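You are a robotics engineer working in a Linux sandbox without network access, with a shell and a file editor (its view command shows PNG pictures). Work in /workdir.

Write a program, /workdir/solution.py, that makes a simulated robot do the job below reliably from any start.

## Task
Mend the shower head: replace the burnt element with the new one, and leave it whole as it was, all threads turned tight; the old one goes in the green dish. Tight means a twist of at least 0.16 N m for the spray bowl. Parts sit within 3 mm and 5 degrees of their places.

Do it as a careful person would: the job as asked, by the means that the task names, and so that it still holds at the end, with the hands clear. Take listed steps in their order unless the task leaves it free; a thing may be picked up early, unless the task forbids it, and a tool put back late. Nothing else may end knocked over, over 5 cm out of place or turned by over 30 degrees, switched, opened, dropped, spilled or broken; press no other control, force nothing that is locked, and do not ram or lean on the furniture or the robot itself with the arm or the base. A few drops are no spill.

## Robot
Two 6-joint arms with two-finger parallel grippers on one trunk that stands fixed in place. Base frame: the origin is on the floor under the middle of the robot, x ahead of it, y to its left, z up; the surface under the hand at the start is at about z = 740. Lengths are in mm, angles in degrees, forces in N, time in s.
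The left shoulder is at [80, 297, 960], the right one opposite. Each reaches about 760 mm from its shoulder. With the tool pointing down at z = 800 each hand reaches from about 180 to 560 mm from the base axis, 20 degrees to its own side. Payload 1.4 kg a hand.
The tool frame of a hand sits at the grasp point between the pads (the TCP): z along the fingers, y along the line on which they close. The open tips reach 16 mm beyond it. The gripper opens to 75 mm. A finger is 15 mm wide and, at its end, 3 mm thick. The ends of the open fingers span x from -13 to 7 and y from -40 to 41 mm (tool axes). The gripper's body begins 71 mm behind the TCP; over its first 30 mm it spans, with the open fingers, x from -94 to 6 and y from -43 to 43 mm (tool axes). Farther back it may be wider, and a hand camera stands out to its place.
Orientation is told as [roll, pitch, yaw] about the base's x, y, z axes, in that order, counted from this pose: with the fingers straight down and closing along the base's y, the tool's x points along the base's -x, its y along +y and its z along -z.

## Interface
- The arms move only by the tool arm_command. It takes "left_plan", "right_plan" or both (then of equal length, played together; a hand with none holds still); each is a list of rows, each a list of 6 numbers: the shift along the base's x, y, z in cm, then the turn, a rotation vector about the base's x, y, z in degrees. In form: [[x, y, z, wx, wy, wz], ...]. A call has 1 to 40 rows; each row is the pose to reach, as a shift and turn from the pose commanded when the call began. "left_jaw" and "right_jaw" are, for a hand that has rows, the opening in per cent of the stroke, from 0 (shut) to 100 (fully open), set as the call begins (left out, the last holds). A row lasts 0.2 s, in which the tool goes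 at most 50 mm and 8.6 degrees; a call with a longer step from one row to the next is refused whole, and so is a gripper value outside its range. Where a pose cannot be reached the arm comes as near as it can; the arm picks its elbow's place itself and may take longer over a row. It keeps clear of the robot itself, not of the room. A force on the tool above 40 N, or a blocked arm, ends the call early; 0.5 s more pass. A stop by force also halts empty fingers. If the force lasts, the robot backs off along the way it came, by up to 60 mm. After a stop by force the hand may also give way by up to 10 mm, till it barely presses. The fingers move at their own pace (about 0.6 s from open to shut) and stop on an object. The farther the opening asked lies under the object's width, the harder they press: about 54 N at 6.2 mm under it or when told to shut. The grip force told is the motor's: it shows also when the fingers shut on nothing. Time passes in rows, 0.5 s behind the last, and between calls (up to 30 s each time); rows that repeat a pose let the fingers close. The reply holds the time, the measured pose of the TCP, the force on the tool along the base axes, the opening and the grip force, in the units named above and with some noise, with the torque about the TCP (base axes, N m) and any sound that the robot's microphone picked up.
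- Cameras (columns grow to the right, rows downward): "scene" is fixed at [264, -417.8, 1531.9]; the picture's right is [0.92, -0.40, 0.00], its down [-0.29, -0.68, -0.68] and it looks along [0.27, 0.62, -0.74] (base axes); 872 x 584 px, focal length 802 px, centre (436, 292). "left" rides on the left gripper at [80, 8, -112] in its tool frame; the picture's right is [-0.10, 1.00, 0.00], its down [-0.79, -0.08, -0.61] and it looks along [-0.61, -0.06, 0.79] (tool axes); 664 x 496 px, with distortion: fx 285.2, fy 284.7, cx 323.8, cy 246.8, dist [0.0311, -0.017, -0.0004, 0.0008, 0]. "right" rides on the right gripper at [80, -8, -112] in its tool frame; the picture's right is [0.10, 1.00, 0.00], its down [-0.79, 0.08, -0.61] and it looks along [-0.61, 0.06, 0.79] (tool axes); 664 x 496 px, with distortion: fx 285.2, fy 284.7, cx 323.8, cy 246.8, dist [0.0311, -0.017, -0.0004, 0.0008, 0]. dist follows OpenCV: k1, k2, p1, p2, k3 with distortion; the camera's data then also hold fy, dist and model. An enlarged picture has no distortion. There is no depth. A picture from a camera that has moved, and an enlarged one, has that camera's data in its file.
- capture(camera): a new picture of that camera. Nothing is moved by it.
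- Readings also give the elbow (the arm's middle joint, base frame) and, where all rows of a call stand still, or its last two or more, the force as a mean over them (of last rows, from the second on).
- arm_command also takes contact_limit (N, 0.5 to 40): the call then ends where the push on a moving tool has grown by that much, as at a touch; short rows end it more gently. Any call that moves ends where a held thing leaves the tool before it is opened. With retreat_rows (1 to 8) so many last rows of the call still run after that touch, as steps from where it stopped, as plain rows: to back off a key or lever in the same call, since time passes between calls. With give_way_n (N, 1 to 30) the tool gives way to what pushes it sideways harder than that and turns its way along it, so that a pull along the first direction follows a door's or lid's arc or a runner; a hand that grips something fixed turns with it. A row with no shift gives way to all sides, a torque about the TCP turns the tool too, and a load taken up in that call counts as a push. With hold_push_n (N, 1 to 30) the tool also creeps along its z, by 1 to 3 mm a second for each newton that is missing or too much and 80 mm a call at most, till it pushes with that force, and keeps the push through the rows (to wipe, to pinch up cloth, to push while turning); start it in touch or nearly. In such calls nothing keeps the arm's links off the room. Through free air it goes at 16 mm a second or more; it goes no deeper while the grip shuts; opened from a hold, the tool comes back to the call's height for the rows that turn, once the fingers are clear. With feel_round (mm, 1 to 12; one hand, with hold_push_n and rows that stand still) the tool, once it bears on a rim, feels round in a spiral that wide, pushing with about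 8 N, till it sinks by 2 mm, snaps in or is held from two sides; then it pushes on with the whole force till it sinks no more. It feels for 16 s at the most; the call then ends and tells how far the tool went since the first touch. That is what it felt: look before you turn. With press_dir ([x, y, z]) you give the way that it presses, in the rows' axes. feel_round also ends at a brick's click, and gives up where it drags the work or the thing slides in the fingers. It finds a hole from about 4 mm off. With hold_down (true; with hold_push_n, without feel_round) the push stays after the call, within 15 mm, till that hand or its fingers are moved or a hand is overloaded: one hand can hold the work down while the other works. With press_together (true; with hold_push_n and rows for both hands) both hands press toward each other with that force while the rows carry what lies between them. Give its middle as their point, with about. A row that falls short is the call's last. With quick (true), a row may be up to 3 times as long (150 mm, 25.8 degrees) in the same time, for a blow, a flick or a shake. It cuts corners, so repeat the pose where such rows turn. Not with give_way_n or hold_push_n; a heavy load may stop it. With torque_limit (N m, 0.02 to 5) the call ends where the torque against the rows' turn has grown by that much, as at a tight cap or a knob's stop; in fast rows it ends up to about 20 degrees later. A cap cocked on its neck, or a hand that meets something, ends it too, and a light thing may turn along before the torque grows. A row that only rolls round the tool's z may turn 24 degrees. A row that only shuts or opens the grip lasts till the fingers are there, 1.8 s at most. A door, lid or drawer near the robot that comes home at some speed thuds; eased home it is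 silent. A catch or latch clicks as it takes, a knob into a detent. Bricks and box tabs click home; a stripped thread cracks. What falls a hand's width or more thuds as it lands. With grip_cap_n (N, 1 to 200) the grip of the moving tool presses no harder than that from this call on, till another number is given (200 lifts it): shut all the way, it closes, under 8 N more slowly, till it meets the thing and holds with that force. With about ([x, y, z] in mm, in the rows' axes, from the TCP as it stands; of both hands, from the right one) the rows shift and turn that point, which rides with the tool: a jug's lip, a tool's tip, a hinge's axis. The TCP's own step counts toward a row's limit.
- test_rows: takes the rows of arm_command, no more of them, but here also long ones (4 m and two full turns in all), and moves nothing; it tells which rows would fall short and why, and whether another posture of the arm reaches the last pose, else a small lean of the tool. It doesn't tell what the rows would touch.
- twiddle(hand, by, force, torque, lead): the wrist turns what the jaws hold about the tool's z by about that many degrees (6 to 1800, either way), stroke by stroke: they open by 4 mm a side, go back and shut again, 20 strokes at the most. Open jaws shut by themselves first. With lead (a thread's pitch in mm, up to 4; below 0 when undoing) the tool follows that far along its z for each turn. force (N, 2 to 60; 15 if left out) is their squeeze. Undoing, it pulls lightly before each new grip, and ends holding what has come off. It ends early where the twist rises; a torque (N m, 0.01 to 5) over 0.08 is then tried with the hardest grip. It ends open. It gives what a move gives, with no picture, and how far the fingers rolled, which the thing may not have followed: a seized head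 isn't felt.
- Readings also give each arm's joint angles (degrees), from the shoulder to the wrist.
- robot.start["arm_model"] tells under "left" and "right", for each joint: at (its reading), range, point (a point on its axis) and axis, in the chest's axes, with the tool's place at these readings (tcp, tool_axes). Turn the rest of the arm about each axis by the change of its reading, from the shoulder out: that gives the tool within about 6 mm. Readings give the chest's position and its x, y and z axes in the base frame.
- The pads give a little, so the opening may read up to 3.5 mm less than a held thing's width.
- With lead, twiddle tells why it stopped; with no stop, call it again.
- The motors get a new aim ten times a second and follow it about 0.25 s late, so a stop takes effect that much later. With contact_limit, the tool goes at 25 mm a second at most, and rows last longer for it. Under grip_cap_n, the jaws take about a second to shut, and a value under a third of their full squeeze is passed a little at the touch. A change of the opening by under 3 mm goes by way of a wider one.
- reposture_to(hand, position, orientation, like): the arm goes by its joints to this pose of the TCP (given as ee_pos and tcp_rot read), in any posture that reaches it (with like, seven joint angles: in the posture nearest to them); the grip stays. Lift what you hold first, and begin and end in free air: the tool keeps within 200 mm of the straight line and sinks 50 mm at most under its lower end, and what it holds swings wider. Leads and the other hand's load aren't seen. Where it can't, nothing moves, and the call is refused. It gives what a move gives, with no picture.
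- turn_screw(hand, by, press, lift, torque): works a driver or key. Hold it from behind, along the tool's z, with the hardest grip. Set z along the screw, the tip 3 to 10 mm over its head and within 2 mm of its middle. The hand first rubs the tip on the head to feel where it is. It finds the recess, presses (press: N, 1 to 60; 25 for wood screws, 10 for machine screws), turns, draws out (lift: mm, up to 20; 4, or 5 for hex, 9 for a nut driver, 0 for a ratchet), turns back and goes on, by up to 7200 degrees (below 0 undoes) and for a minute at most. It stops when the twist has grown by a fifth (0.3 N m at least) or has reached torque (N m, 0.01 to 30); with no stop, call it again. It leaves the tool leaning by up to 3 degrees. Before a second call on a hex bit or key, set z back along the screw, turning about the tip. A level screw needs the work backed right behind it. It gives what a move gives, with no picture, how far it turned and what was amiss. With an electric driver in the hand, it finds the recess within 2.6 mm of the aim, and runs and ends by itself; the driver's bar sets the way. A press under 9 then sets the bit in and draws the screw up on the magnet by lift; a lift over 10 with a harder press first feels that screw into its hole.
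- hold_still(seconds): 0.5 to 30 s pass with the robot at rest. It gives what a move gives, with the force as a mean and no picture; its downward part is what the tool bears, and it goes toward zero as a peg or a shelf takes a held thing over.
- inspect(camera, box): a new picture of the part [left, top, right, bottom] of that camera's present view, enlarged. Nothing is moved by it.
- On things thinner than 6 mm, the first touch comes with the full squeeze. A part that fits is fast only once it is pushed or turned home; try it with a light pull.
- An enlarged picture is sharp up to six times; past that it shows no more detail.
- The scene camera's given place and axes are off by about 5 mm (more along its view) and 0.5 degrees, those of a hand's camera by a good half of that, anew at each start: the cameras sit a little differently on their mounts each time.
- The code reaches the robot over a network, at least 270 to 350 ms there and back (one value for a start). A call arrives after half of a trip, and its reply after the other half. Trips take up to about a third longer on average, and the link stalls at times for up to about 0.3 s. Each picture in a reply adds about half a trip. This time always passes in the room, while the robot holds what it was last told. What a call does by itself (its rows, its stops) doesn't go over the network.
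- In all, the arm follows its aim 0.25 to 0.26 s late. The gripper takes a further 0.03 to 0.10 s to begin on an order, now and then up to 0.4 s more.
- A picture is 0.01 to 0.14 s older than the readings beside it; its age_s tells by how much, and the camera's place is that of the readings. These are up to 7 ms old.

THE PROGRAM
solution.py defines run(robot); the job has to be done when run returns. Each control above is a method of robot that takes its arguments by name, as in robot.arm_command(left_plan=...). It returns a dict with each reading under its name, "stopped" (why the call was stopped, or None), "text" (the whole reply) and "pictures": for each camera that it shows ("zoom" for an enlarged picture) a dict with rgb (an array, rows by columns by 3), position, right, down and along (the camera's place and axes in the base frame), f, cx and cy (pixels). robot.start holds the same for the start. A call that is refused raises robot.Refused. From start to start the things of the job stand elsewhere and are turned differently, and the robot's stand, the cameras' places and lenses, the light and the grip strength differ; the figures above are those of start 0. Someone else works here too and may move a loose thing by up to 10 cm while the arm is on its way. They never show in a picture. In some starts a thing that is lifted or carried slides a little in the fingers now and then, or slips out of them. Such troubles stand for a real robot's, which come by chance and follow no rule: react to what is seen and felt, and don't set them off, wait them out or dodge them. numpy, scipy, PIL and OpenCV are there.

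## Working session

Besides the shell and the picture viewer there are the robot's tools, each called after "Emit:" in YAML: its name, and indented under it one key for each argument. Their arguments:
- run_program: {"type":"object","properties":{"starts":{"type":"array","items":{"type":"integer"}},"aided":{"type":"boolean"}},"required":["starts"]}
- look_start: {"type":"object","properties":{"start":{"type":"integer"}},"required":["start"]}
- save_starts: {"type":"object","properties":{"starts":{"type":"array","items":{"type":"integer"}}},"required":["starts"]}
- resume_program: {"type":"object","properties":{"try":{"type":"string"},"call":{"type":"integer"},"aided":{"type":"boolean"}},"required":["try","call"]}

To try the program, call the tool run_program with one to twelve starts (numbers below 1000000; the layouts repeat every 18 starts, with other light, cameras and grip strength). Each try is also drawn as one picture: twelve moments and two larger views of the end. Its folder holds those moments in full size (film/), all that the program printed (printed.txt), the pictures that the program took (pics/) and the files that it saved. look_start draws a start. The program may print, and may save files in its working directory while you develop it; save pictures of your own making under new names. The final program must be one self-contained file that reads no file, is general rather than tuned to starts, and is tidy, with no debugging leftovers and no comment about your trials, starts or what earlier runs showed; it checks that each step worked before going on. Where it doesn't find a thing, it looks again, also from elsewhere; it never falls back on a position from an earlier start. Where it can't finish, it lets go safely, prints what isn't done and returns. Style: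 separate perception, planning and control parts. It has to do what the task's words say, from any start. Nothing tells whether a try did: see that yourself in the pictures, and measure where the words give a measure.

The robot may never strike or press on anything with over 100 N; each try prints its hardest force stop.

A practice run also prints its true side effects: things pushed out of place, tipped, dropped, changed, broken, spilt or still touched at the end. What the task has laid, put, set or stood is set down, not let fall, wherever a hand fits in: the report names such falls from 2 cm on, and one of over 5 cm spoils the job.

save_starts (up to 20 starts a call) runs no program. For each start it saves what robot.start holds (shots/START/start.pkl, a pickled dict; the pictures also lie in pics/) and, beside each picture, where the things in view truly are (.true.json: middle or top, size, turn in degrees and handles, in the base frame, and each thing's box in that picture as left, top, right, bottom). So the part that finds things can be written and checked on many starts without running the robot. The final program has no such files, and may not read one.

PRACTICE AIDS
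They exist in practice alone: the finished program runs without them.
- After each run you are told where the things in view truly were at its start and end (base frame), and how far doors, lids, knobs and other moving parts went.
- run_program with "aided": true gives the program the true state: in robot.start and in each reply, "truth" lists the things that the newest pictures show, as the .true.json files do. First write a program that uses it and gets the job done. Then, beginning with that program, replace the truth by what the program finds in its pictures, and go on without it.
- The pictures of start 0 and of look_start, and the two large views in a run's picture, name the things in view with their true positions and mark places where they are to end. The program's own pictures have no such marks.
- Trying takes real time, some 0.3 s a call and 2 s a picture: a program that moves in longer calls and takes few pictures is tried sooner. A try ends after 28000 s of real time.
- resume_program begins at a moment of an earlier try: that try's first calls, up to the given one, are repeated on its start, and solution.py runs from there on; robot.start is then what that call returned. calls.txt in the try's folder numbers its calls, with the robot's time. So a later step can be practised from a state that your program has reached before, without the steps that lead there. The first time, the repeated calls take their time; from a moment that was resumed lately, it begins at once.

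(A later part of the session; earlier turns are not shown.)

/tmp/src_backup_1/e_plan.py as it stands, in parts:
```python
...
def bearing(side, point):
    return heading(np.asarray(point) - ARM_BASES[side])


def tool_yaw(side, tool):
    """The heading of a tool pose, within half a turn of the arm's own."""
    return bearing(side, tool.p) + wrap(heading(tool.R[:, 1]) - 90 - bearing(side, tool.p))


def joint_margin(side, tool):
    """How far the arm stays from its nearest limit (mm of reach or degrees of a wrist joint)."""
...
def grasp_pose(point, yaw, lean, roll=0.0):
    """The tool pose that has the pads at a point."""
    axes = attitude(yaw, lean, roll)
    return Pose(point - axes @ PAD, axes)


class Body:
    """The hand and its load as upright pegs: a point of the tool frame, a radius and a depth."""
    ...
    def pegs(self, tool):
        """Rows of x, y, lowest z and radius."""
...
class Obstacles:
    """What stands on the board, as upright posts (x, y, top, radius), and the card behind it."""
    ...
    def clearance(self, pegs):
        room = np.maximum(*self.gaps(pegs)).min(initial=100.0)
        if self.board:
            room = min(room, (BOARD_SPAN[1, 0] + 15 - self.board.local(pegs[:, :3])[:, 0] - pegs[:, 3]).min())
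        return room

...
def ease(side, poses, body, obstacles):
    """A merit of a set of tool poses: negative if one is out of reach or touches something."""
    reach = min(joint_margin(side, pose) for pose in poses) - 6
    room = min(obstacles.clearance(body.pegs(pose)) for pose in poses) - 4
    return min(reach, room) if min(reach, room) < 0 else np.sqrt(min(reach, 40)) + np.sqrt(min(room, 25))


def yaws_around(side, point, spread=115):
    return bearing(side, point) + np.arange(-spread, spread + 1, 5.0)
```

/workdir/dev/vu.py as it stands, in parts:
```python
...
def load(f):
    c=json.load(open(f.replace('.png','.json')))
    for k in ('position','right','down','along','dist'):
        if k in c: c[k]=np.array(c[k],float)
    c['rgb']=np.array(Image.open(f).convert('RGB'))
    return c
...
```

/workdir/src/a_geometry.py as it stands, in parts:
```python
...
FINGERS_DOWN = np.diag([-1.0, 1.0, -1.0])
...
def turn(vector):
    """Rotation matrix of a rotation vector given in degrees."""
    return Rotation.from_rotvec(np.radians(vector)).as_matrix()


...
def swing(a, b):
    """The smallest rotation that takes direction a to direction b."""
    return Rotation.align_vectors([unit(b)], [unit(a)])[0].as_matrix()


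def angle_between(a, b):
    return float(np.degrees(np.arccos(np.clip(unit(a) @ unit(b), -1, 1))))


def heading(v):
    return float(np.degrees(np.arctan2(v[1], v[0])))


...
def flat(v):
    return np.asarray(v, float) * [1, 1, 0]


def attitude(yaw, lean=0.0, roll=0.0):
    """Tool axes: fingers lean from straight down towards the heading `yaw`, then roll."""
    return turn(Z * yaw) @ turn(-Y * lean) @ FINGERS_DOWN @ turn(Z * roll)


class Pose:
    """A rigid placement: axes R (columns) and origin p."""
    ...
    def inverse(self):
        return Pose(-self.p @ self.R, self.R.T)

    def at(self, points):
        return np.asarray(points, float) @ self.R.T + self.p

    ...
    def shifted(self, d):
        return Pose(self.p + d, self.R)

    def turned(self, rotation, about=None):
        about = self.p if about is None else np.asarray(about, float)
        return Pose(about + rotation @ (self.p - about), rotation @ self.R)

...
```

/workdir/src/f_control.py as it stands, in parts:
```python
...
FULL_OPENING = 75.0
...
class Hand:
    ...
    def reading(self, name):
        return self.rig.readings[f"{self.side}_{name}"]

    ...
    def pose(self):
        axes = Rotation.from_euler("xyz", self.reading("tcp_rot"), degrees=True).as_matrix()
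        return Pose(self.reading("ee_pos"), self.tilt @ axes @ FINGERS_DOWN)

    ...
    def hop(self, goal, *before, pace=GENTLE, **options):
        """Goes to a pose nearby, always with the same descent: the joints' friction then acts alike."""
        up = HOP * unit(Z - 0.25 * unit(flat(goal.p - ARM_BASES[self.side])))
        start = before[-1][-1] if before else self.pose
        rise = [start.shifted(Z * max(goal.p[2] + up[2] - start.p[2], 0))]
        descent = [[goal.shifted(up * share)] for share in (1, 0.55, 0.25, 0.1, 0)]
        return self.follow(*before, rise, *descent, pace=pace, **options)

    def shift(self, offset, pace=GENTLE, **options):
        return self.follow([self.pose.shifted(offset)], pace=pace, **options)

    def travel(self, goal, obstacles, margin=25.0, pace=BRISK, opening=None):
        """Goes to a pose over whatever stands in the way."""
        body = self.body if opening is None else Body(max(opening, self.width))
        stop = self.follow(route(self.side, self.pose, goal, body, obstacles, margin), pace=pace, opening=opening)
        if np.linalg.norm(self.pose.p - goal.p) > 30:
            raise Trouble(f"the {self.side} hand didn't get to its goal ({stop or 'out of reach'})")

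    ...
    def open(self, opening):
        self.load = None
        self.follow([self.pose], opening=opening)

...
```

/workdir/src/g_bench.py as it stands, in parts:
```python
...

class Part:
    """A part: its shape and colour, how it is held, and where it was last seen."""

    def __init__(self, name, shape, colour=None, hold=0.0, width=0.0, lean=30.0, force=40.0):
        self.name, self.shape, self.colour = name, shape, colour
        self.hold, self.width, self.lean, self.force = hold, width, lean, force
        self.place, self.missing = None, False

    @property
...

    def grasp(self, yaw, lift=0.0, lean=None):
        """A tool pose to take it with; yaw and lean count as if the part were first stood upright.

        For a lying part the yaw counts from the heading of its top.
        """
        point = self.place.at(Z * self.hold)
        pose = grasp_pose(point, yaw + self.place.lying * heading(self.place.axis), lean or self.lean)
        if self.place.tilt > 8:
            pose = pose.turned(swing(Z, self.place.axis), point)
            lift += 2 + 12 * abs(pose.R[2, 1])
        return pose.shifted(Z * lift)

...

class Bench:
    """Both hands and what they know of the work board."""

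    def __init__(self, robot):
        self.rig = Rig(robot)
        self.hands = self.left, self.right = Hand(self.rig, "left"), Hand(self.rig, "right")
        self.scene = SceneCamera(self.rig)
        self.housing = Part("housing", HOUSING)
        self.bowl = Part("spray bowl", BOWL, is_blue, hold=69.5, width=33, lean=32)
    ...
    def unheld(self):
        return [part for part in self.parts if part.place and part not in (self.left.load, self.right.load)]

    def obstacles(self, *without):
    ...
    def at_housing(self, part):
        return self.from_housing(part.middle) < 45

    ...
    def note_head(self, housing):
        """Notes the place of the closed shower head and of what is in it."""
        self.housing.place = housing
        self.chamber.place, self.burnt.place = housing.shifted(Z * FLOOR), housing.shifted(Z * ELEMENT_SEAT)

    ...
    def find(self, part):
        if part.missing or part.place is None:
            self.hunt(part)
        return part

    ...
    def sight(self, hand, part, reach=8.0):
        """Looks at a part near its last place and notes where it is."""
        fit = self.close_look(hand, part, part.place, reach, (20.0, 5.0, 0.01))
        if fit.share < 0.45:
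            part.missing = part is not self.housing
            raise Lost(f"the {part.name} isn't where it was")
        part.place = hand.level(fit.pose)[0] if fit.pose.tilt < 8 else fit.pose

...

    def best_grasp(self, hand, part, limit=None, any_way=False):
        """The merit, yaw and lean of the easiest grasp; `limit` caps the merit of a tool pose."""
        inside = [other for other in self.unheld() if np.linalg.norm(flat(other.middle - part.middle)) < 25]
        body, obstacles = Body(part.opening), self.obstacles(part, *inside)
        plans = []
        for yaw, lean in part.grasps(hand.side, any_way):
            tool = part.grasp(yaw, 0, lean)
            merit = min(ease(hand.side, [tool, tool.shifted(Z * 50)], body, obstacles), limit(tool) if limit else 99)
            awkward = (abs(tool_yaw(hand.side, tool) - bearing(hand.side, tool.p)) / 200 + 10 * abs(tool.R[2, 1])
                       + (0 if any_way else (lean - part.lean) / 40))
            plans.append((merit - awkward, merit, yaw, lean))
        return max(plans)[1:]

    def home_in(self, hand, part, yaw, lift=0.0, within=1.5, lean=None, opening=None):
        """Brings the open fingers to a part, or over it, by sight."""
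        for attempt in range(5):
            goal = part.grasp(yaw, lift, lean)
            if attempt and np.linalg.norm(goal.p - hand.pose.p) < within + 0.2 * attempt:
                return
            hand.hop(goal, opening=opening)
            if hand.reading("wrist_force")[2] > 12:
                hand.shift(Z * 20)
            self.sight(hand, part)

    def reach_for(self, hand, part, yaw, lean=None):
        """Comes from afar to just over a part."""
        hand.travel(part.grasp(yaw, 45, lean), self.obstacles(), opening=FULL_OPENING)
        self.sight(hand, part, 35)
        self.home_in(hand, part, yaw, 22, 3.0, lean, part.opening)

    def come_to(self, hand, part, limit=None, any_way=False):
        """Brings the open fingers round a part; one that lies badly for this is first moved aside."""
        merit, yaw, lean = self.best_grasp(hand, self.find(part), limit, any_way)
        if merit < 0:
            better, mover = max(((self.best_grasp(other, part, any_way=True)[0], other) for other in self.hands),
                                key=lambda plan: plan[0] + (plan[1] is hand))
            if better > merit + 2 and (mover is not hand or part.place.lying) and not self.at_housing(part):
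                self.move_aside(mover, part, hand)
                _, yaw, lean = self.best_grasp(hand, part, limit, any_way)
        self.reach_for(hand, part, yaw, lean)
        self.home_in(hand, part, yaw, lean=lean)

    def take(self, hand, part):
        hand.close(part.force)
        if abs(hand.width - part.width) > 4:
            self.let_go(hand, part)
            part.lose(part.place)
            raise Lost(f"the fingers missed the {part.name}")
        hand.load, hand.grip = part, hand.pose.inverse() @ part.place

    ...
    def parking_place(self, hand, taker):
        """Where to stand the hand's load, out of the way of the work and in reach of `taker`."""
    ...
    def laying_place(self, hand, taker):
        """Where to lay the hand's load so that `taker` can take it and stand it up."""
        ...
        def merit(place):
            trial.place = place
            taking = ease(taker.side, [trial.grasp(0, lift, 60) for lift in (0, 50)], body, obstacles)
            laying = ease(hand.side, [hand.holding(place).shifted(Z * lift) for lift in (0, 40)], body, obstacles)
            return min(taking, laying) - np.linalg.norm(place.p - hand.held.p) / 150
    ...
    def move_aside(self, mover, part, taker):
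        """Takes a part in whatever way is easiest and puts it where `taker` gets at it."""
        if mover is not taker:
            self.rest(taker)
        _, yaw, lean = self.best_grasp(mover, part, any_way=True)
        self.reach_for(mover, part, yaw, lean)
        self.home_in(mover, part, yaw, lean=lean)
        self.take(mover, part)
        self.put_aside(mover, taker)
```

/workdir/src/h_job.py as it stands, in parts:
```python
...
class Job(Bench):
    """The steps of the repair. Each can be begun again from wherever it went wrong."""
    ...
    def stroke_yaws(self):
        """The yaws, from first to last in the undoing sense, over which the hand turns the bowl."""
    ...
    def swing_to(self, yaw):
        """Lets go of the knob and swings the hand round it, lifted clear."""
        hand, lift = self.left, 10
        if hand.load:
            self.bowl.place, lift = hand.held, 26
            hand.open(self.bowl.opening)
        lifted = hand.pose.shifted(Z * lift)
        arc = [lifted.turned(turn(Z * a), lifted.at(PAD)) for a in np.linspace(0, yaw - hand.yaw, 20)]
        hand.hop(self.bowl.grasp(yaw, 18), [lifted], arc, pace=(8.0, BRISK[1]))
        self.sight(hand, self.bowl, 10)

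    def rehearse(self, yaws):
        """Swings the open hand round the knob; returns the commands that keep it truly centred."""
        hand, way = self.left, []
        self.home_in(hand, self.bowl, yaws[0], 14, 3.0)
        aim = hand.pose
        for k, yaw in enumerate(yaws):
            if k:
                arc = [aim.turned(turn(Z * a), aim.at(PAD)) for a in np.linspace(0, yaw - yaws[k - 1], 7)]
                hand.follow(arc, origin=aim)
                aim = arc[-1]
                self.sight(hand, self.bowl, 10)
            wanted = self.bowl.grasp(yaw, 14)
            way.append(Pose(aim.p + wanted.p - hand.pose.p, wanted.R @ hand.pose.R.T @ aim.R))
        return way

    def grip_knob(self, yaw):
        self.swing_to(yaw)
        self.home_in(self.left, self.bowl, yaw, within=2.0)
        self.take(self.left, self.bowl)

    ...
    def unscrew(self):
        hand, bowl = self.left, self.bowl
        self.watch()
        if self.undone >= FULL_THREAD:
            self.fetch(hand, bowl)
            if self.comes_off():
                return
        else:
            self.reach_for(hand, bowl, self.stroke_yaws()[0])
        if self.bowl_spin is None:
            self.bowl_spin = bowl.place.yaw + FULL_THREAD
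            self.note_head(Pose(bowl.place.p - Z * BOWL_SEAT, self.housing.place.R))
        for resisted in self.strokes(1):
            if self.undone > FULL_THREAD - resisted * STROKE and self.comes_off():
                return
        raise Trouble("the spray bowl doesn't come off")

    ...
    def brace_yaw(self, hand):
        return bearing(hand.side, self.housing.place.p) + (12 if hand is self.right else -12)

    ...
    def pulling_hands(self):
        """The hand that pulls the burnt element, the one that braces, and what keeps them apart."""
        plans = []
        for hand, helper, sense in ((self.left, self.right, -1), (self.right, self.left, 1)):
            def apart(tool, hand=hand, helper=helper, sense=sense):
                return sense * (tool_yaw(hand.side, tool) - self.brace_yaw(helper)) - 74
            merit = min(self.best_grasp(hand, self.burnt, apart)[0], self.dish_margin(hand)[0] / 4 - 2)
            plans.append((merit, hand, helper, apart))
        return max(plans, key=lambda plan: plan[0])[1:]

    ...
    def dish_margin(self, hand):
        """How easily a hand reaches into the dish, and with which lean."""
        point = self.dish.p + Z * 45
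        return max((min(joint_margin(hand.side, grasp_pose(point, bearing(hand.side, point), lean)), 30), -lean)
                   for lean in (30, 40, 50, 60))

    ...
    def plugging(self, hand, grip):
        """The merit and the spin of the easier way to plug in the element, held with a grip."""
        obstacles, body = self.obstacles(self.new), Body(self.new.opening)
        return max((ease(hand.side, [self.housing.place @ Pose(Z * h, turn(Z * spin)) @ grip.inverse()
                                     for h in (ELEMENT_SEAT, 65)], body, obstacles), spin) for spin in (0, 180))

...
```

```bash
        pins = fit_pins(hand.look(new.place.at(Z * PIN_LENGTH), 25), hand.held if hand.load else new.place)
        if pins.share > 0.4:
            new.place, hand.grip = pins.pose, hand.pose.inverse() @ pins.pose
        return pins.share > 0.4

    def take_new(self, hand):
        """Takes the new element so that the wrist can turn its pins to the socket's holes."""
        new = self.new
        self.come_to(hand, new)

        def pluggable(tool):
            return self.plugging(hand, tool.inverse() @ new.place)[0]
        if self.see_pins(hand) and pluggable(hand.pose) < 7:
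            merit, yaw, lean = self.best_grasp(hand, new, pluggable)
            if merit > pluggable(hand.pose) + 1:
                hand.shift(Z * 22)
                self.home_in(hand, new, yaw, 22, 3.0, lean)
                self.home_in(hand, new, yaw, lean=lean)
        self.take(hand, new)

    def insert_new(self):
        hand, new = self.left, self.new
        if hand.load is None:
            self.take_new(hand)
        self.stand_up(hand)
        spin = self.plugging(hand, hand.grip)[1]
        self.carry_over(hand, 64, hand.yaw + wrap(self.housing.place.yaw + spin - hand.held.yaw))
        self.line_up(hand, 60, 4.0, reach=30)
        if not self.see_pins(hand):
            raise Trouble("the new element's pins can't be made out")
        view = hand.look(self.housing.place.at(Z * SOCKET_TOP), 28)
        self.housing.place = fit_holes(view, self.housing.place).pose
        self.line_up(hand, SOCKET_TOP + 4, 0.9, self.plugging(hand, hand.grip)[1])
        self.rig.listen()
        hand.press(4, 2.0)
        if "snap" not in self.rig.sounds:
            hand.press(7, 2.0)
        if "snap" not in self.rig.listen() or self.see_in_housing(hand, new).p[2] > ELEMENT_SEAT + 2:
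            hand.shift(Z * 28)
            raise Trouble("the new element didn't click in")
        self.let_go(hand, new)
        if "pop" in self.rig.listen() or not self.seated(hand, new, ELEMENT_SEAT):
            raise Trouble("the new element didn't stay in its socket")

    def seated(self, hand, part, height):
        seen = self.see_in_housing(hand, part, 8)
        return np.linalg.norm(seen.p - Z * height) < 3 and seen.tilt < 4

    def refit_chamber(self):
        hand, chamber = self.left, self.chamber
        self.fetch(hand, chamber)
        ahead = bearing(hand.side, self.housing.place.p)
        yaw = hand.yaw + wrap(self.chamber_spin - hand.held.yaw)
        self.carry_over(hand, 94, yaw if abs(yaw - ahead) < 60 else ahead)
        self.line_up(hand, 92, 3.0, reach=25)
        self.line_up(hand, SOCKET_TOP + 4, 0.9)
        hand.press(3, 2.0)
        if self.see_in_housing(hand, chamber).p[2] > FLOOR + 2.5:
            hand.shift(Z * 60)
            raise Trouble("the chamber doesn't go down over the socket")
        self.let_go(hand, chamber)
        if not self.seated(hand, chamber, FLOOR):
            raise Trouble("the chamber doesn't sit right")

    def seat_bowl(self):
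        """Sets the bowl on the thread, turned as it was when it came off, and gives it a first turn."""
        hand, bowl = self.left, self.bowl
        middle = self.stroke_yaws()[2]
        self.watch()
        wanted = middle - wrap(self.bowl_spin - bowl.place.yaw)
        self.fetch(hand, bowl, lambda tool: 12 - min(abs(wrap(tool_yaw(hand.side, tool) - wanted)), 30) / 8)
        yaw = middle + wrap(hand.yaw + self.bowl_spin - hand.held.yaw - middle, NOZZLE_PERIOD)
        self.carry_over(hand, 98, yaw)
        self.line_up(hand, 98, 8.0, reach=20)
        hand.hop(hand.holding(hand.standing_on(self.housing.place.at(Z * 58), yaw)))
        self.line_up(hand, 51, 1.0)
        hand.press(3, 2.0)
        if self.see_in_housing(hand, bowl).p[2] > self.thread_height() + 2.5:
            raise Trouble("the spray bowl doesn't go down onto the thread")
        before, axis = hand.yaw, hand.held.p
        arc = (hand.pose.turned(turn(-Z * angle), axis) for angle in np.arange(0, STROKE + 1, 5))
        hand.follow(list(itertools.takewhile(lambda pose: joint_margin(hand.side, pose) > 15, arc)))
        self.undone += hand.yaw - before

    def snug(self):
        """Twists the bowl on in small steps till it is well tight."""
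        hand, yaws = self.left, self.stroke_yaws()
        if hand.yaw < yaws[1]:
            self.grip_knob(yaws[2])
        for _ in range(9):
            before = hand.yaw
            hand.follow([hand.pose.turned(turn(-Z * 2.5), hand.pose.at(PAD))], pace=GENTLE)
            self.undone += hand.yaw - before
            if hand.reading("torque")[2] > SNUG:
                return True
        return False

    def refit_bowl(self):
        hand, bowl = self.left, self.bowl
        if hand.load is None and self.at_housing(self.find(bowl)) and self.undone < FULL_THREAD - STROKE:
            self.watch()
            self.reach_for(hand, bowl, self.stroke_yaws()[-1])
        else:
            if hand.load or self.at_housing(bowl):
                self.undone = FULL_THREAD
                self.remove_bowl()
            self.seat_bowl()
        for resisted in self.strokes(-1):
            if resisted or self.undone < FULL_THREAD / 2:
                height = self.bowl_height(self.thread_height())
                if height > max(self.thread_height() + 3, BOWL_SEAT + THREAD_LENGTH - 1.5):
                    self.undone = FULL_THREAD
                    raise Trouble("the thread hasn't taken")
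                if resisted and height < BOWL_SEAT + 1.5 and self.snug():
                    break
        else:
            raise Trouble("the spray bowl doesn't get tight")
        bowl.place = hand.held
        self.let_go(hand, bowl, 45)

    # ---- running the steps

    def free_hands(self):
        """After a mishap: lets go of what rests in the housing and lifts the empty hands."""
        for hand in self.hands:
            part = hand.load
            if part and self.from_housing(hand.held.p) < 20 and self.housing.place.local(hand.held.p)[2] < RIM + 3:
                part.place = hand.held
                self.let_go(hand, part)
            elif part is None and hand.pose.p[2] < BOARD_TOP + 140:
                hand.shift(Z * 45, STEADY)
        self.rest(self.right)

    def attempt(self, step):
        for number in range(TRIES):
            try:
                if number:
                    self.free_hands()
                step()
                return True
            except Trouble as trouble:
                print(f"Trouble: {trouble}")
        return False

    def withdraw(self):
        """Puts down whatever is still held and takes both hands away."""
        for hand in self.hands:
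            if hand.load:
                self.put_aside(hand, hand)
            self.rest(hand)

    def work(self):
        steps = [(self.prepare, "finding the parts"),
                 (self.remove_bowl, "taking off the spray bowl"),
                 (self.remove_chamber, "taking out the chamber"),
                 (self.discard_burnt, "putting the burnt element in the dish"),
                 (self.insert_new, "plugging in the new element"),
                 (self.refit_chamber, "putting back the chamber"),
                 (self.refit_bowl, "screwing the spray bowl on tight")]
        left_over = [words for _, words in itertools.dropwhile(lambda step: self.attempt(step[0]), steps)]
        if left_over:
            self.attempt(self.free_hands)
        if not self.attempt(self.withdraw):
            left_over.append("taking the hands away")
        print(f"Not done: {', '.join(left_over)}." if left_over else "The shower head is mended.")


def run(robot):
    Job(robot).work()
E
sed -i 's/^import itertools$/import copy\nimport itertools/' src/a_geometry.py
cat > dev/full.py <<'E'
_att=Job.attempt
def _attempt(self,step):
    print(f'##### {step.__name__} t={self.rig.robot.t} undone={self.undone:.0f}')
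    r=_att(self,step)
    if r and step.__name__ not in('withdraw','free_hands') and CHECK: checkpoint(self,step.__name__)
    return r
Job.attempt=_attempt
def _wrap(cls,name,show=None):
    f=getattr(cls,name)
    def g(self,*a,**k):
        r=f(self,*a,**k)
        if show: print('   ',name,show(self,r,*a,**k))
        return r
    g.__name__=name; setattr(cls,name,g)
_wrap(Job,'see_in_housing',lambda s,r,h,p,*a,**k:(p.name,r.p,r.axis[:2]*57.3,round(r.yaw,1),tr(p.name,'housing')))
_wrap(Job,'bowl_height',lambda s,r,*a:(round(r,1),round(s.undone),tr('bowl','housing')))
_wrap(Job,'best_grasp',lambda s,r,h,p,*a,**k:(h.side,p.name,np.round(r,1)))
_wrap(Job,'hunt',lambda s,r,p:(p.name,p.middle,p.place.axis*57.3,tr(p.name)))
_wrap(Job,'see_dish',lambda s,r,c:(r,s.dish and s.dish.p,tr('green dish')))
_wrap(Job,'take',lambda s,r,h,p:(p.name,round(s.undone),tr(p.name)))
_wrap(Job,'put_down',lambda s,r,h,p:(p.p,tr('')))
_fr=fit_resting
def fit_resting(view,shape,colour,spot):
    f=_fr(view,shape,colour,spot)
    print(f"      resting {_name(shape)} at {spot} p={f.pose.p} tilt={f.pose.axis*57.3} share={f.share:.2f} n={f.count:.0f}")
    if DRAW: _draw(view,shape,f.pose,(),'resting')
    return f
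_fd=find_dish
def find_dish(*a):
    f=_fd(*a); print('      dish',f.pose and f.pose.p,round(float(f.share),2)); return f
CHECK=True
def run(robot):
    if 'STATE' in globals():
        j=restore(robot,STATE); names=['prepare','remove_bowl','remove_chamber','discard_burnt','insert_new','refit_chamber','refit_bowl']
        for n in names[names.index(STATE['tag'])+1:]:
            if not j.attempt(getattr(j,n)): print('GAVE UP'); break
        j.attempt(j.withdraw)
    else: Job(Tracer(robot)).work()
E
python - <<'E'
s=open('/workdir/dev/trace.py').read()
s=s.replace("if k not in('parts','bowl','chamber','burnt','new','housing') and","if k not in('parts','bowl','chamber','burnt','new','housing','hands') and")
s=s.replace("'n':job.rig.robot.n}","'n':job.rig.robot.n,'tag':tag}")
s=s.replace("s.robot=robot; s.readings=dict(robot.start); s.wide={}","s.robot=robot; s.readings=dict(robot.start); s.wide={}; s.sounds=''")
s=s.replace("if t: s.truth={o['name']:o for o in (t['things'] if isinstance(t,dict) else t)}","if t is not None: s.truth={o['name']:o for o in (t['things'] if isinstance(t,dict) else t)}")
s=s.replace("def tr(*names):\n    T=_T[0].truth; print(","def tr(*names):\n    T=_T[0].truth\n    if T: print(")
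open('/workdir/dev/trace.py','w').write(s)
E
python build.py dev/full.py && python -c "import solution"
```

```text
(no output)
```

```bash
cd /workdir && cat > dev/plantest.py <<'E'
import glob,json,pickle,time
for f in sorted(glob.glob('/workdir/src/*.py')): exec(open(f).read())
np.set_printoptions(precision=0,suppress=True,linewidth=200)
class R: Refused=Exception
def settool(h,t):
    h.rig.readings[h.side+'_ee_pos']=t.p; h.rig.readings[h.side+'_tcp_rot']=Rotation.from_matrix(t.R@FINGERS_DOWN).as_euler('xyz',True)
def grab(j,h,p,any_way=False,limit=None):
    m,y,l=j.best_grasp(h,p,limit,any_way); settool(h,p.grasp(y,0,l)); h.load=p; h.grip=h.pose.inverse()@p.place; h.rig.readings[h.side+'_width']=p.width
    return round(m,1),round(h.yaw-bearing(h.side,h.pose.p)),l
for k in range(18):
    r=R(); r.start=pickle.load(open(f'shots/{k}/start.pkl','rb')); j=Job(r); L=j.left
    T={o['name']:o for o in json.load(open(f'shots/{k}/pics/000_scene.true.json'))['things']}
    c=T['spray bowl']['centre']; j.note_head(Pose([c[0],c[1],752])); j.bowl.place=Pose([c[0],c[1],788])
    j.clutter=[np.array([c[0]+x,c[1]-165,760]) for x in (0,110)]
    j.dish=Pose([*T['green dish']['centre'][:2],756],turn(Z*T['green dish']['yaw']))
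    n=T['new element']
    if n['tilt']:
        Rr=turn(Z*(n['yaw']-90 if k==5 else n['yaw']+90))@turn(Y*90)@turn(Z*45); j.new.place=Pose(np.array(n['centre'])-Rr@Z*24.5,Rr)
    else: j.new.place=Pose([*n['centre'][:2],752],turn(Z*(n['yaw']+90)))
    out=[k,c[:2]]
    t=time.time()
    for p in (j.bowl,j.chamber):
        g=grab(j,L,p); p.place=j.parking_place(L,L); L.load=None; out+=[p.name[:3],g,p.place.p[:2]-c[:2]]
    h,hp,ap=j.pulling_hands(); out+=['pull',h.side,grab(j,h,j.burnt,limit=ap),np.round(j.dish_margin(h))]; h.load=None
    y=j.brace_yaw(hp); axes=attitude(y,50,90 if hp is j.right else -90); tip=j.housing.place.at(Z*45)-38*turn(Z*y)@X; b=Pose(tip-axes@Z*16,axes)
    out+=['brace',round(joint_margin(hp.side,b)),round(Obstacles(j.obstacles(j.burnt).posts[1:]).clearance(Body(0).pegs(b)))]
    j.burnt.place=None
    g=grab(j,L,j.new); L.load=None; out+=['new',g]
    if g[0]<0:
        out+=['any',[grab(j,h,j.new,True) for h in (j.right,L)]]; j.right.load=None
        j.new.place=j.laying_place(L,L); L.load=None; out+=[j.new.place.p,heading(j.new.place.axis),grab(j,L,j.new)]; L.load=None
    out+=[round(j.plugging(L,L.grip)[0],1),grab(j,L,j.new,limit=lambda tool:j.plugging(L,tool.inverse()@j.new.place)[0])]; L.load=None
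    j.new.place=j.burnt.place=None
    out+=['re',grab(j,L,j.chamber)]; L.load=None; j.chamber.place=None; out+=[grab(j,L,j.bowl)]
    print(*out,round(time.time()-t,1))
E
python dev/plantest.py 2>&1 | sed 's/np.float64//g'
```

```text
0 [525.0, 190.0] spr ((11.3), 0, np.int64(32)) [ 80. 220.] cha ((10.5), 0, (30.0)) [-40. 280.] pull left ((10.3), -15, (30.0)) [ 30 -30] brace 42 10 new ((9.7), 66, np.int64(54)) 8.2 ((9.4), 61, np.int64(54)) re ((11.3), 0, (30.0)) ((11.3), 0, np.int64(32)) 3.8
1 [525.0, 140.0] spr ((11.3), 0, np.int64(32)) [ 80. 220.] cha ((10.5), 0, (30.0)) [-40. 280.] pull left ((10.3), -10, (30.0)) [ 30 -50] brace 42 23 new ((10.7), -10, np.int64(54)) 10.4 ((10.4), -5, np.int64(54)) re ((11.3), 0, (30.0)) ((11.3), 0, np.int64(32)) 4.3
2 [525.0, 240.0] spr ((11.3), 0, np.int64(32)) [ 80. 220.] cha ((10.5), 0, (30.0)) [-40. 280.] pull left ((10.3), -20, (30.0)) [ 30 -30] brace 37 18 new ((10.5), 5, np.int64(54)) 6.8 ((9.6), -20, np.int64(54)) re ((11.3), 0, (30.0)) ((11.3), 0, np.int64(38)) 4.2
3 [525.0, 90.0] spr ((11.3), 0, np.int64(32)) [120. 200.] cha ((10.5), 0, (30.0)) [-40. 200.] pull left ((10.3), -10, (30.0)) [ 30 -50] brace 43 26 new ((11.3), 0, np.int64(54)) 10.4 ((10.4), 0, np.int64(54)) re ((11.3), 0, (30.0)) ((11.3), 0, np.int64(38)) 4.1
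4 [475.0, 140.0] spr ((11.3), 0, np.int64(32)) [120. 200.] cha ((10.5), 0, (30.0)) [-40. 200.] pull left ((10.3), -5, (30.0)) [ 30 -40] brace 43 10 new ((9.9), 56, np.int64(54)) 4.5 ((9.2), -30, np.int64(54)) re ((11.3), 0, (30.0)) ((11.3), 0, np.int64(32)) 3.5
5 [475.0, 240.0] spr ((11.3), 0, np.int64(32)) [120. 200.] cha ((10.5), 0, (30.0)) [-40. 200.] pull left ((10.3), -15, (30.0)) [ 30 -30] brace 42 8 new ((-29.0), 134, 66) any [((-34.8), 66, 135), ((-5.8), -45, -105)] [425. 104. 768.] -146.32869286780416 ((8.7), -112, 54) 10.4 ((8.7), -112, 54) re ((11.3), 0, (30.0)) ((11.3), 0, np.int64(32)) 6.0
6 [525.0, 240.0] spr ((11.3), 0, np.int64(32)) [ 80. 220.] cha ((10.5), 0, (30.0)) [-40. 280.] pull left ((10.3), -20, (30.0)) [ 30 -30] brace 37 18 new ((10.7), 25, np.int64(54)) 10.4 ((10.4), 25, np.int64(54)) re ((11.3), 0, (30.0)) ((11.3), 0, np.int64(38)) 4.0
7 [525.0, 140.0] spr ((11.3), 0, np.int64(32)) [ 80. 220.] cha ((10.5), 0, (30.0)) [-40. 280.] pull left ((10.3), -10, (30.0)) [ 30 -50] brace 42 23 new ((10.8), 46, np.int64(54)) 10.1 ((10.4), 51, np.int64(54)) re ((11.3), 0, (30.0)) ((11.3), 0, np.int64(32)) 3.9
8 [525.0, 140.0] spr ((11.3), 0, np.int64(32)) [ 80. 220.] cha ((10.5), 0, (30.0)) [-40. 280.] pull left ((10.3), -10, (30.0)) [ 30 -40] brace 42 21 new ((10.6), 40, np.int64(54)) 10.4 ((10.4), 40, np.int64(54)) re ((11.3), 0, (30.0)) ((11.3), 0, np.int64(32)) 4.2
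9 [475.0, 140.0] spr ((11.3), 0, np.int64(32)) [120. 200.] cha ((10.5), 0, (30.0)) [-40. 200.] pull left ((10.3), -5, (30.0)) [ 30 -40] brace 43 20 new ((10.7), 46, np.int64(54)) -4.1 ((10.4), 61, np.int64(54)) re ((11.3), 0, (30.0)) ((11.3), 0, np.int64(32)) 3.8
10 [475.0, 190.0] spr ((11.3), 0, np.int64(32)) [120. 200.] cha ((10.5), 0, (30.0)) [-40. 200.] pull left ((10.3), -10, (30.0)) [ 30 -30] brace 42 17 new ((10.4), 40, np.int64(54)) 8.7 ((9.0), 45, np.int64(54)) re ((11.3), 0, (30.0)) ((11.3), 0, np.int64(32)) 4.0
11 [525.0, 140.0] spr ((11.3), 0, np.int64(32)) [ 80. 220.] cha ((10.5), 0, (30.0)) [-40. 280.] pull left ((10.3), -10, (30.0)) [ 30 -30] brace 42 21 new ((10.3), 5, np.int64(54)) 8.5 ((9.7), 20, np.int64(54)) re ((11.3), 0, (30.0)) ((11.3), 0, np.int64(32)) 4.2
12 [475.0, 190.0] spr ((11.3), 0, np.int64(32)) [120. 200.] cha ((10.5), 0, (30.0)) [-40. 200.] pull left ((10.3), -10, (30.0)) [ 30 -30] brace 42 12 new (-32.1, 151, 60) any [((-2.3), 75, 135), ((6.6), -28, -90)] [421. 119. 768.] -130.1013045655997 ((10.6), -97, 54) 10.4 ((10.4), -97, 54) re ((11.3), 0, (30.0)) ((11.3), 0, np.int64(32)) 5.8
13 [525.0, 140.0] spr ((11.3), 0, np.int64(32)) [ 80. 220.] cha ((10.5), 0, (30.0)) [-40. 280.] pull left ((10.3), -10, (30.0)) [ 30 -50] brace 42 15 new ((11.3), 0, np.int64(54)) 9.6 ((10.4), -20, np.int64(54)) re ((11.3), 0, (30.0)) ((11.3), 0, np.int64(32)) 4.1
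14 [525.0, 40.0] spr ((11.3), 0, np.int64(32)) [ 80. 220.] cha ((10.5), 0, (30.0)) [-40. 280.] pull right ((10.3), 10, (36.0)) [ 30 -30] brace 44 18 new ((11.3), 0, np.int64(54)) 10.2 ((10.4), -5, np.int64(54)) re ((11.3), 0, (30.0)) ((11.3), 0, np.int64(32)) 3.8
15 [475.0, 190.0] spr ((11.3), 0, np.int64(32)) [120. 200.] cha ((10.5), 0, (30.0)) [-40. 200.] pull left ((10.3), -10, (30.0)) [ 30 -30] brace 42 17 new ((9.4), 5, np.int64(54)) 10.4 ((9.4), 5, np.int64(54)) re ((11.3), 0, (30.0)) ((11.3), 0, np.int64(32)) 4.1
16 [475.0, 240.0] spr ((11.3), 0, np.int64(32)) [120. 200.] cha ((10.5), 0, (30.0)) [-40. 200.] pull left ((10.3), -15, (30.0)) [ 30 -30] brace 42 10 new ((8.9), -10, np.int64(54)) -4.1 ((8.6), 76, np.int64(54)) re ((11.3), 0, (30.0)) ((11.3), 0, np.int64(32)) 4.1
17 [475.0, 190.0] spr ((11.3), 0, np.int64(32)) [120. 200.] cha ((10.5), 0, (30.0)) [-40. 200.] pull left ((10.3), -10, (30.0)) [ 30 -30] brace 42 10 new ((9.4), 0, np.int64(54)) 10.4 ((9.4), 0, np.int64(54)) re ((11.3), 0, (30.0)) ((11.3), 0, np.int64(32)) 4.3
```

```bash
cd /workdir && cat > /tmp/sub.py <<'E'
def sub(f,a,b,n=1):
    f='/workdir/src/'+f if '/' not in f else f
    s=open(f).read(); assert s.count(a)>=1,(f,a); open(f,'w').write(s.replace(a,b) if n==0 else s.replace(a,b,n))
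def between(f,a,b,new):
    f='/workdir/src/'+f if '/' not in f else f
    s=open(f).read(); i=s.index(a); k=s.index(b,i); open(f,'w').write(s[:i]+new+s[k:])
E
python - <<'E'
exec(open('/tmp/sub.py').read())
sub('a_geometry.py','import itertools\n','import itertools\nfrom collections import namedtuple\n')
sub('g_bench.py','class Part:','''Grasp = namedtuple("Grasp", "yaw lean hold", defaults=(None, None))


class Part:''')
between('g_bench.py','    def grasp(self, yaw','class Bench:','''    def tool(self, grasp, lift=0.0):
        """The tool pose of a grasp, whose yaw and lean count as if the part were first stood upright.

        For a lying part the yaw counts from the heading of its top.
        """
        point = self.place.at(Z * (grasp.hold or self.hold))
        pose = grasp_pose(point, grasp.yaw + self.place.lying * heading(self.place.axis), grasp.lean or self.lean)
        if self.place.tilt > 8:
            pose = pose.turned(swing(Z, self.place.axis), point)
            lift += 2 + 12 * abs(pose.R[2, 1])
        return pose.shifted(Z * lift)

    def grasps(self, side, any_way):
        """The grasps to choose from; unless `any_way`, those with which it can be held upright."""
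        if not self.place.lying:
            return [Grasp(yaw, lean) for yaw in yaws_around(side, self.place.p) for lean in np.arange(self.lean, 61, 6)]
        if not any_way:
            return [Grasp(yaw, lean) for yaw in (0, -10, 10) for lean in (54, 60, 66)]
        return [Grasp(yaw, lean + slant, hold) for yaw, lean in ((0, 90), (180, -90))
                for slant in (-15, 0, 15, 30, 45) for hold in (self.hold, self.shape.height / 2)]


''')
between('g_bench.py','    def best_grasp(','    def take(','''    def best_grasp(self, hand, part, limit=None, any_way=False):
        """The easiest grasp and its merit; `limit` caps the merit of a tool pose."""
        inside = [other for other in self.unheld() if np.linalg.norm(flat(other.middle - part.middle)) < 25]
        body, obstacles = Body(part.opening), self.obstacles(part, *inside)
        plans = []
        for grasp in part.grasps(hand.side, any_way):
            tool = part.tool(grasp)
            merit = min(ease(hand.side, [tool, tool.shifted(Z * 50)], body, obstacles), limit(tool) if limit else 99)
            awkward = (abs(tool_yaw(hand.side, tool) - bearing(hand.side, tool.p)) / 200 + 10 * abs(tool.R[2, 1])
                       + angle_between(tool.axis, -Z) / 40)
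            plans.append((merit - awkward, grasp, merit))
        return max(plans, key=lambda plan: plan[0])[1:]

    def home_in(self, hand, part, grasp, lift=0.0, within=1.5, opening=None):
        """Brings the open fingers to a part, or over it, by sight."""
        for attempt in range(5):
            goal = part.tool(grasp, lift)
            if attempt and np.linalg.norm(goal.p - hand.pose.p) < within + 0.2 * attempt:
                return
            hand.hop(goal, opening=opening)
            if hand.reading("wrist_force")[2] > 12:
                hand.shift(Z * 20)
            self.sight(hand, part)

    def reach_for(self, hand, part, grasp):
        """Comes from afar to just over a part."""
        hand.travel(part.tool(grasp, 45), self.obstacles(), opening=FULL_OPENING)
        self.sight(hand, part, 35)
        self.home_in(hand, part, grasp, 22, 3.0, part.opening)

    def come_to(self, hand, part, limit=None, any_way=False):
        """Brings the open fingers round a part; one that lies badly for this is first moved aside."""
        grasp, merit = self.best_grasp(hand, self.find(part), limit, any_way)
        if merit < 0 and not self.at_housing(part):
            merits = {other: self.best_grasp(other, part, any_way=True)[1] for other in self.hands}
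            mover = hand if merits[hand] > 0 else max(merits, key=merits.get)
            if merits[mover] > merit + 2:
                self.move_aside(mover, part, hand)
                grasp, _ = self.best_grasp(hand, part, limit, any_way)
        self.reach_for(hand, part, grasp)
        self.home_in(hand, part, grasp)

''')
sub('g_bench.py','if abs(hand.width - part.width) > 4:','if abs(hand.width - part.width) > 5:')
sub('g_bench.py','trial.grasp(0, lift, 60)','trial.tool(Grasp(0, 60), lift)')
sub('g_bench.py','''        _, yaw, lean = self.best_grasp(mover, part, any_way=True)
        self.reach_for(mover, part, yaw, lean)
        self.home_in(mover, part, yaw, lean=lean)
''','''        grasp, _ = self.best_grasp(mover, part, any_way=True)
        self.reach_for(mover, part, grasp)
        self.home_in(mover, part, grasp)
''')
sub('h_job.py','self.bowl.grasp(yaw, 18)','self.bowl.tool(Grasp(yaw), 18)')
sub('h_job.py','self.home_in(hand, self.bowl, yaws[0], 14, 3.0)','self.home_in(hand, self.bowl, Grasp(yaws[0]), 14, 3.0)')
sub('h_job.py','self.bowl.grasp(yaw, 14)','self.bowl.tool(Grasp(yaw), 14)')
sub('h_job.py','self.home_in(self.left, self.bowl, yaw, within=2.0)','self.home_in(self.left, self.bowl, Grasp(yaw), within=2.0)')
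sub('h_job.py','self.reach_for(hand, bowl, self.stroke_yaws()[0])','self.reach_for(hand, bowl, Grasp(self.stroke_yaws()[0]))')
sub('h_job.py','self.reach_for(hand, bowl, self.stroke_yaws()[-1])','self.reach_for(hand, bowl, Grasp(self.stroke_yaws()[-1]))')
sub('h_job.py','self.best_grasp(hand, self.burnt, apart)[0]','self.best_grasp(hand, self.burnt, apart)[1]')
sub('h_job.py','''            merit, yaw, lean = self.best_grasp(hand, new, pluggable)
''','''            grasp, merit = self.best_grasp(hand, new, pluggable)
''')
sub('h_job.py','''                self.home_in(hand, new, yaw, 22, 3.0, lean)
                self.home_in(hand, new, yaw, lean=lean)
''','''                self.home_in(hand, new, grasp, 22, 3.0)
                self.home_in(hand, new, grasp)
''')
sub('/workdir/dev/plantest.py',"m,y,l=j.best_grasp(h,p,limit,any_way); settool(h,p.grasp(y,0,l))","g,m=j.best_grasp(h,p,limit,any_way); l=(int(g.lean),g.hold); settool(h,p.tool(g))")
sub('/workdir/dev/plantest.py',"for k in range(18):","for k in (5,12,14):")
sub('/workdir/dev/full.py',"(h.side,p.name,np.round(r,1))","(h.side,p.name,r)")
E
python dev/plantest.py 2>&1 | sed 's/np.float64//g'; python build.py dev/full.py
```

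```text
5 [475.0, 240.0] spr ((11.3), 0, (32, None)) [120. 200.] cha ((10.5), 0, (30, None)) [-40. 200.] pull left ((10.3), -15, (30, None)) [ 30 -30] brace 42 8 new ((-29.0), 134, (66, None)) any [((-32.0), 68, (135, (24.5))), ((7.5), -44, (-75, (24.5)))] [419. 170. 768.] -123.4985656759521 ((10.7), -97, (66, None)) 10.1 ((10.4), -97, (60, None)) re ((11.3), 0, (30, None)) ((11.3), 0, (32, None)) 6.0
12 [475.0, 190.0] spr ((11.3), 0, (32, None)) [120. 200.] cha ((10.5), 0, (30, None)) [-40. 200.] pull left ((10.3), -10, (30, None)) [ 30 -30] brace 42 12 new (-32.1, 151, (60, None)) any [((-2.3), 75, (135, 43.5)), ((9.6), -27, (-75, (24.5)))] [421. 119. 768.] -130.10130456559975 ((10.6), -97, (66, None)) 10.3 ((10.4), -97, (60, None)) re ((11.3), 0, (30, None)) ((11.3), 0, (32, None)) 6.1
14 [525.0, 40.0] spr ((11.3), 0, (32, None)) [ 80. 220.] cha ((10.5), 0, (30, None)) [-40. 280.] pull right ((10.3), 10, (36, None)) [ 30 -30] brace 44 18 new ((11.3), 0, (54, None)) 10.2 ((10.4), -5, (54, None)) re ((11.3), 0, (30, None)) ((11.3), 0, (32, None)) 4.3
```

Emit:
run_program:
  starts: [18,23]
  aided: true

```text
start 18: the program ran to its end; ended at 819 s after 350 calls; force stops 0; side effects: none; picture: runs/031_start18/film.png
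truly, at the start (base frame, mm): new element middle [519.0, 87.0, 776.0], turned 66.0 degrees; spray bowl middle [525.0, 190.0, 824.0], turned -90.0 degrees; scrap dish top [504.0, -55.0, 756.0], turned 143.0 degrees; shower housing middle [557.0, 190.0, 774.0], turned -90.0 degrees; green dish middle [504.0, -55.0, 763.0], turned 143.0 degrees; shower work board middle [585.0, 190.0, 761.0], turned -90.0 degrees
truly, at the end (base frame, mm): new element middle [525.0, 191.0, 808.0], turned 91.0 degrees; spray bowl middle [525.0, 191.0, 824.0], turned -91.0 degrees; burnt element middle [500.0, -57.0, 780.0], turned -101.0 degrees; scrap dish top [504.0, -56.0, 756.0], turned 143.0 degrees
516, 327]}
      fit BOWL p=[524.  191.1 787.1] d=[0.4 0.5 0.1] tilt=[ 0.1  0.1 57.3] yaw=-21.8 share=0.78 n=286
      dots p=[523.9 191.1 787.3] tilt=[-0.1  0.1] yaw=-21.7 share=0.97 n=88
[338] t=794.3 arm_ left 9 [ 0.7 -1.7  1.5 -0.6 -0.  -0.5]  -> p=[520.5, 192.7, 865.0] r=[-2.9, -31.4, -11.5] F=[-0.4, 0.2, 1.8] Tz=-0.01 w=56.9 g=0.0 
[339] inspect {'camera': 'left', 'box': [120, 22, 520, 321]}
      fit BOWL p=[523.7 191.6 787. ] d=[-0.2  0.4 -0.2] tilt=[ 0.2  0.  57.3] yaw=-21.7 share=0.76 n=282
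      dots p=[523.6 191.6 787.3] tilt=[0.1 0. ] yaw=-21.7 share=0.97 n=93
[340] t=797.7 arm_ left 2 [0. 0. 0. 0. 0. 0.] {'grip_cap_n': 40.0, 'left_jaw': 0.0} -> p=[521.0, 192.6, 864.6] r=[-3.1, -31.3, -11.5] F=[-5.7, 1.3, 0.9] Tz=0.0 w=32.8 g=35.5 
      TRUE [('spray bowl', [525.0, 191.0, 824.0], -84.0, 0)]
    take ('spray bowl', 6, None)
[341] t=799.0 arm_ left 2 [ 0.   0.2  0.  -0.   0.  -2.5]  -> p=[521.4, 193.6, 864.5] r=[-3.3, -31.4, -12.1] F=[-3.4, 0.1, 3.0] Tz=0.3 w=32.8 g=35.9 
[342] t=800.2 arm_ left 2 [ 0.   0.2  0.  -0.  -0.  -2.5]  -> p=[521.3, 193.8, 864.5] r=[-3.3, -31.4, -13.9] F=[-3.3, 0.4, 2.5] Tz=0.36 w=32.8 g=36.0 
[343] t=801.5 arm_ left 2 [ 0.1  0.2  0.   0.   0.  -2.5]  -> p=[521.7, 193.7, 864.7] r=[-3.3, -31.3, -16.3] F=[-6.1, 0.9, 1.7] Tz=0.34 w=32.8 g=35.4 
[344] t=802.7 arm_ left 2 [ 0.1  0.2  0.  -0.  -0.  -2.5]  -> p=[521.4, 194.0, 864.8] r=[-3.4, -31.4, -18.6] F=[-2.6, -0.3, 1.3] Tz=0.38 w=32.8 g=35.5 
[345] t=803.9 arm_ left 2 [ 0.1  0.2  0.   0.  -0.  -2.5]  -> p=[521.6, 194.6, 864.7] r=[-3.7, -31.4, -19.8] F=[-2.5, -0.3, 0.6] Tz=0.64 w=32.8 g=36.3 
[346] t=805.4 arm_ left 2 [0. 0. 0. 0. 0. 0.] {'left_jaw': 76.0} -> p=[522.1, 192.6, 863.9] r=[-3.5, -31.7, -23.0] F=[-3.6, 0.3, 0.6] Tz=0.04 w=57.1 g=0.0 
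[347] t=807.0 arm_ left 4 [ 0.  0. 45.  0.  0.  0.]  -> p=[523.4, 191.6, 907.2] r=[-3.5, -31.8, -23.1] F=[-1.0, 0.2, -1.4] Tz=0.03 w=57.1 g=0.1 
[348] t=808.4 hold left   {'seconds': 0.5} -> p=[522.7, 191.5, 907.3] r=[-3.5, -31.6, -23.1] F=[1.5, -0.9, -1.6] Tz=0.05 w=57.1 g=0.2 
=== checkpoint refit_bowl at call 348
##### withdraw t=808.4 undone=-2
[349] t=813.1 arm_ left 19 [-357.7  308.5   52.7   -5.7   28.8   82.6] {'left_jaw': 100.0} -> p=[166.9, 502.3, 961.2] r=[-0.5, -5.3, 59.0] F=[1.9, 2.6, 0.3] Tz=0.0 w=75.0 g=0.0 
[350] t=818.8 arm_ right 24 [-270.9 -487.4  -36.7   -1.8   37.4 -122.6] {'right_jaw': 100.0} -> p=[166.8, -500.6, 958.8] r=[0.2, -5.3, -59.6] F=[1.2, -1.6, 0.9] Tz=0.05 w=74.8 g=0.1 
The shower head is mended.

start 23: the program ran to its end; ended at 493 s after 196 calls; force stops 0; side effects: none; picture: runs/031_start23/film.png
truly, at the start (base frame, mm): new element middle [457.0, 153.0, 768.0], turned -154.0 degrees; spray bowl middle [475.0, 240.0, 824.0], turned -90.0 degrees; scrap dish top [475.0, -25.0, 756.0], turned -90.0 degrees; shower housing middle [507.0, 240.0, 774.0], turned -90.0 degrees; green dish middle [475.0, -25.0, 763.0], turned -90.0 degrees; shower work board middle [535.0, 240.0, 761.0], turned -90.0 degrees
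truly, at the end (base frame, mm): heating chamber middle [431.0, 434.0, 780.0], turned -60.0 degrees; new element middle [431.0, 532.0, 768.0], turned -112.0 degrees; spray bowl middle [591.0, 440.0, 788.0], turned 107.0 degrees; burnt element middle [451.0, 7.0, 772.0], turned -99.0 degrees; scrap dish top [475.0, -25.0, 756.0], turned -90.0 degrees
3.2, 12.7, -21.8] F=[4.9, 1.6, -0.7] Tz=0.0 w=75.2 g=0.0 ['left hand out of reach, approached as far as the arm can: row 1 (row 1: joint 4 at its end (1 is at the shoulder); short by 0.0 mm and 6.0 degrees)']
Trouble: the left hand didn't get to its goal (out of reach)
[191] t=485.2 arm_ left 4 [ 0.  0. 45.  0.  0.  0.]  -> p=[439.3, 541.3, 874.2] r=[3.5, 12.4, -21.6] F=[5.0, 1.7, -0.8] Tz=-0.06 w=75.2 g=0.1 ['left hand out of reach, approached as far as the arm can: row 1 (row 1: joint 4 at its end (1 is at the shoulder); short by 8.0 mm and 0.0 degrees)']
    best_grasp ('left', 'new element', (Grasp(yaw=0, lean=54, hold=None), np.float64(6.913480214095497)))
[192] t=486.3 arm_ left 28 [ -30.6    6.9  -50.5   37.2   -9.5 -174.7] {'left_jaw': 100.0} -> p=[436.1, 541.1, 874.6] r=[3.4, 12.6, -20.8] F=[-0.6, -1.4, -2.1] Tz=-0.06 w=75.2 g=0.0 ['left hand out of reach, approached as far as the arm can: row 1 (row 1: joint 4 at its end (1 is at the shoulder); short by 1.0 mm and 6.0 degrees)']
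Trouble: the left hand didn't get to its goal (out of reach)
[193] t=487.4 arm_ left 4 [ 0.  0. 45.  0.  0.  0.]  -> p=[437.1, 541.0, 879.8] r=[3.9, 12.1, -20.6] F=[4.5, 1.5, -1.5] Tz=-0.02 w=75.2 g=0.1 ['left hand out of reach, approached as far as the arm can: row 1 (row 1: joint 4 at its end (1 is at the shoulder); short by 9.0 mm and 0.0 degrees)']
    best_grasp ('left', 'new element', (Grasp(yaw=0, lean=54, hold=None), np.float64(6.913480214095497)))
[194] t=488.5 arm_ left 28 [ -28.4    7.2  -56.1   38.1   -8.9 -175.4] {'left_jaw': 100.0} -> p=[435.2, 540.3, 880.0] r=[3.9, 12.3, -19.6] F=[4.8, 1.4, -0.9] Tz=-0.03 w=75.2 g=0.1 ['left hand out of reach, approached as far as the arm can: row 1 (row 1: joint 4 at its end (1 is at the shoulder); short by 1.0 mm and 6.0 degrees)']
Trouble: the left hand didn't get to its goal (out of reach)
##### free_hands t=488.5 undone=900
[195] t=489.5 arm_ left 4 [ 0.  0. 45.  0.  0.  0.]  -> p=[434.8, 540.0, 885.4] r=[4.3, 11.9, -19.2] F=[1.6, -0.1, -1.5] Tz=-0.03 w=75.2 g=0.1 ['left hand out of reach, approached as far as the arm can: row 1 (row 1: joint 4 at its end (1 is at the shoulder); short by 9.0 mm and 0.0 degrees)']
##### withdraw t=489.5 undone=900
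[196] t=493.0 arm_ left 13 [-269.8  -40.    74.6    2.   -18.8   78.8] {'left_jaw': 100.0} -> p=[148.1, 494.0, 968.2] r=[-1.6, -2.3, 58.8] F=[1.3, 2.4, 1.3] Tz=0.0 w=75.2 g=0.1 
Not done: plugging in the new element, putting back the chamber, screwing the spray bowl on tight.
```

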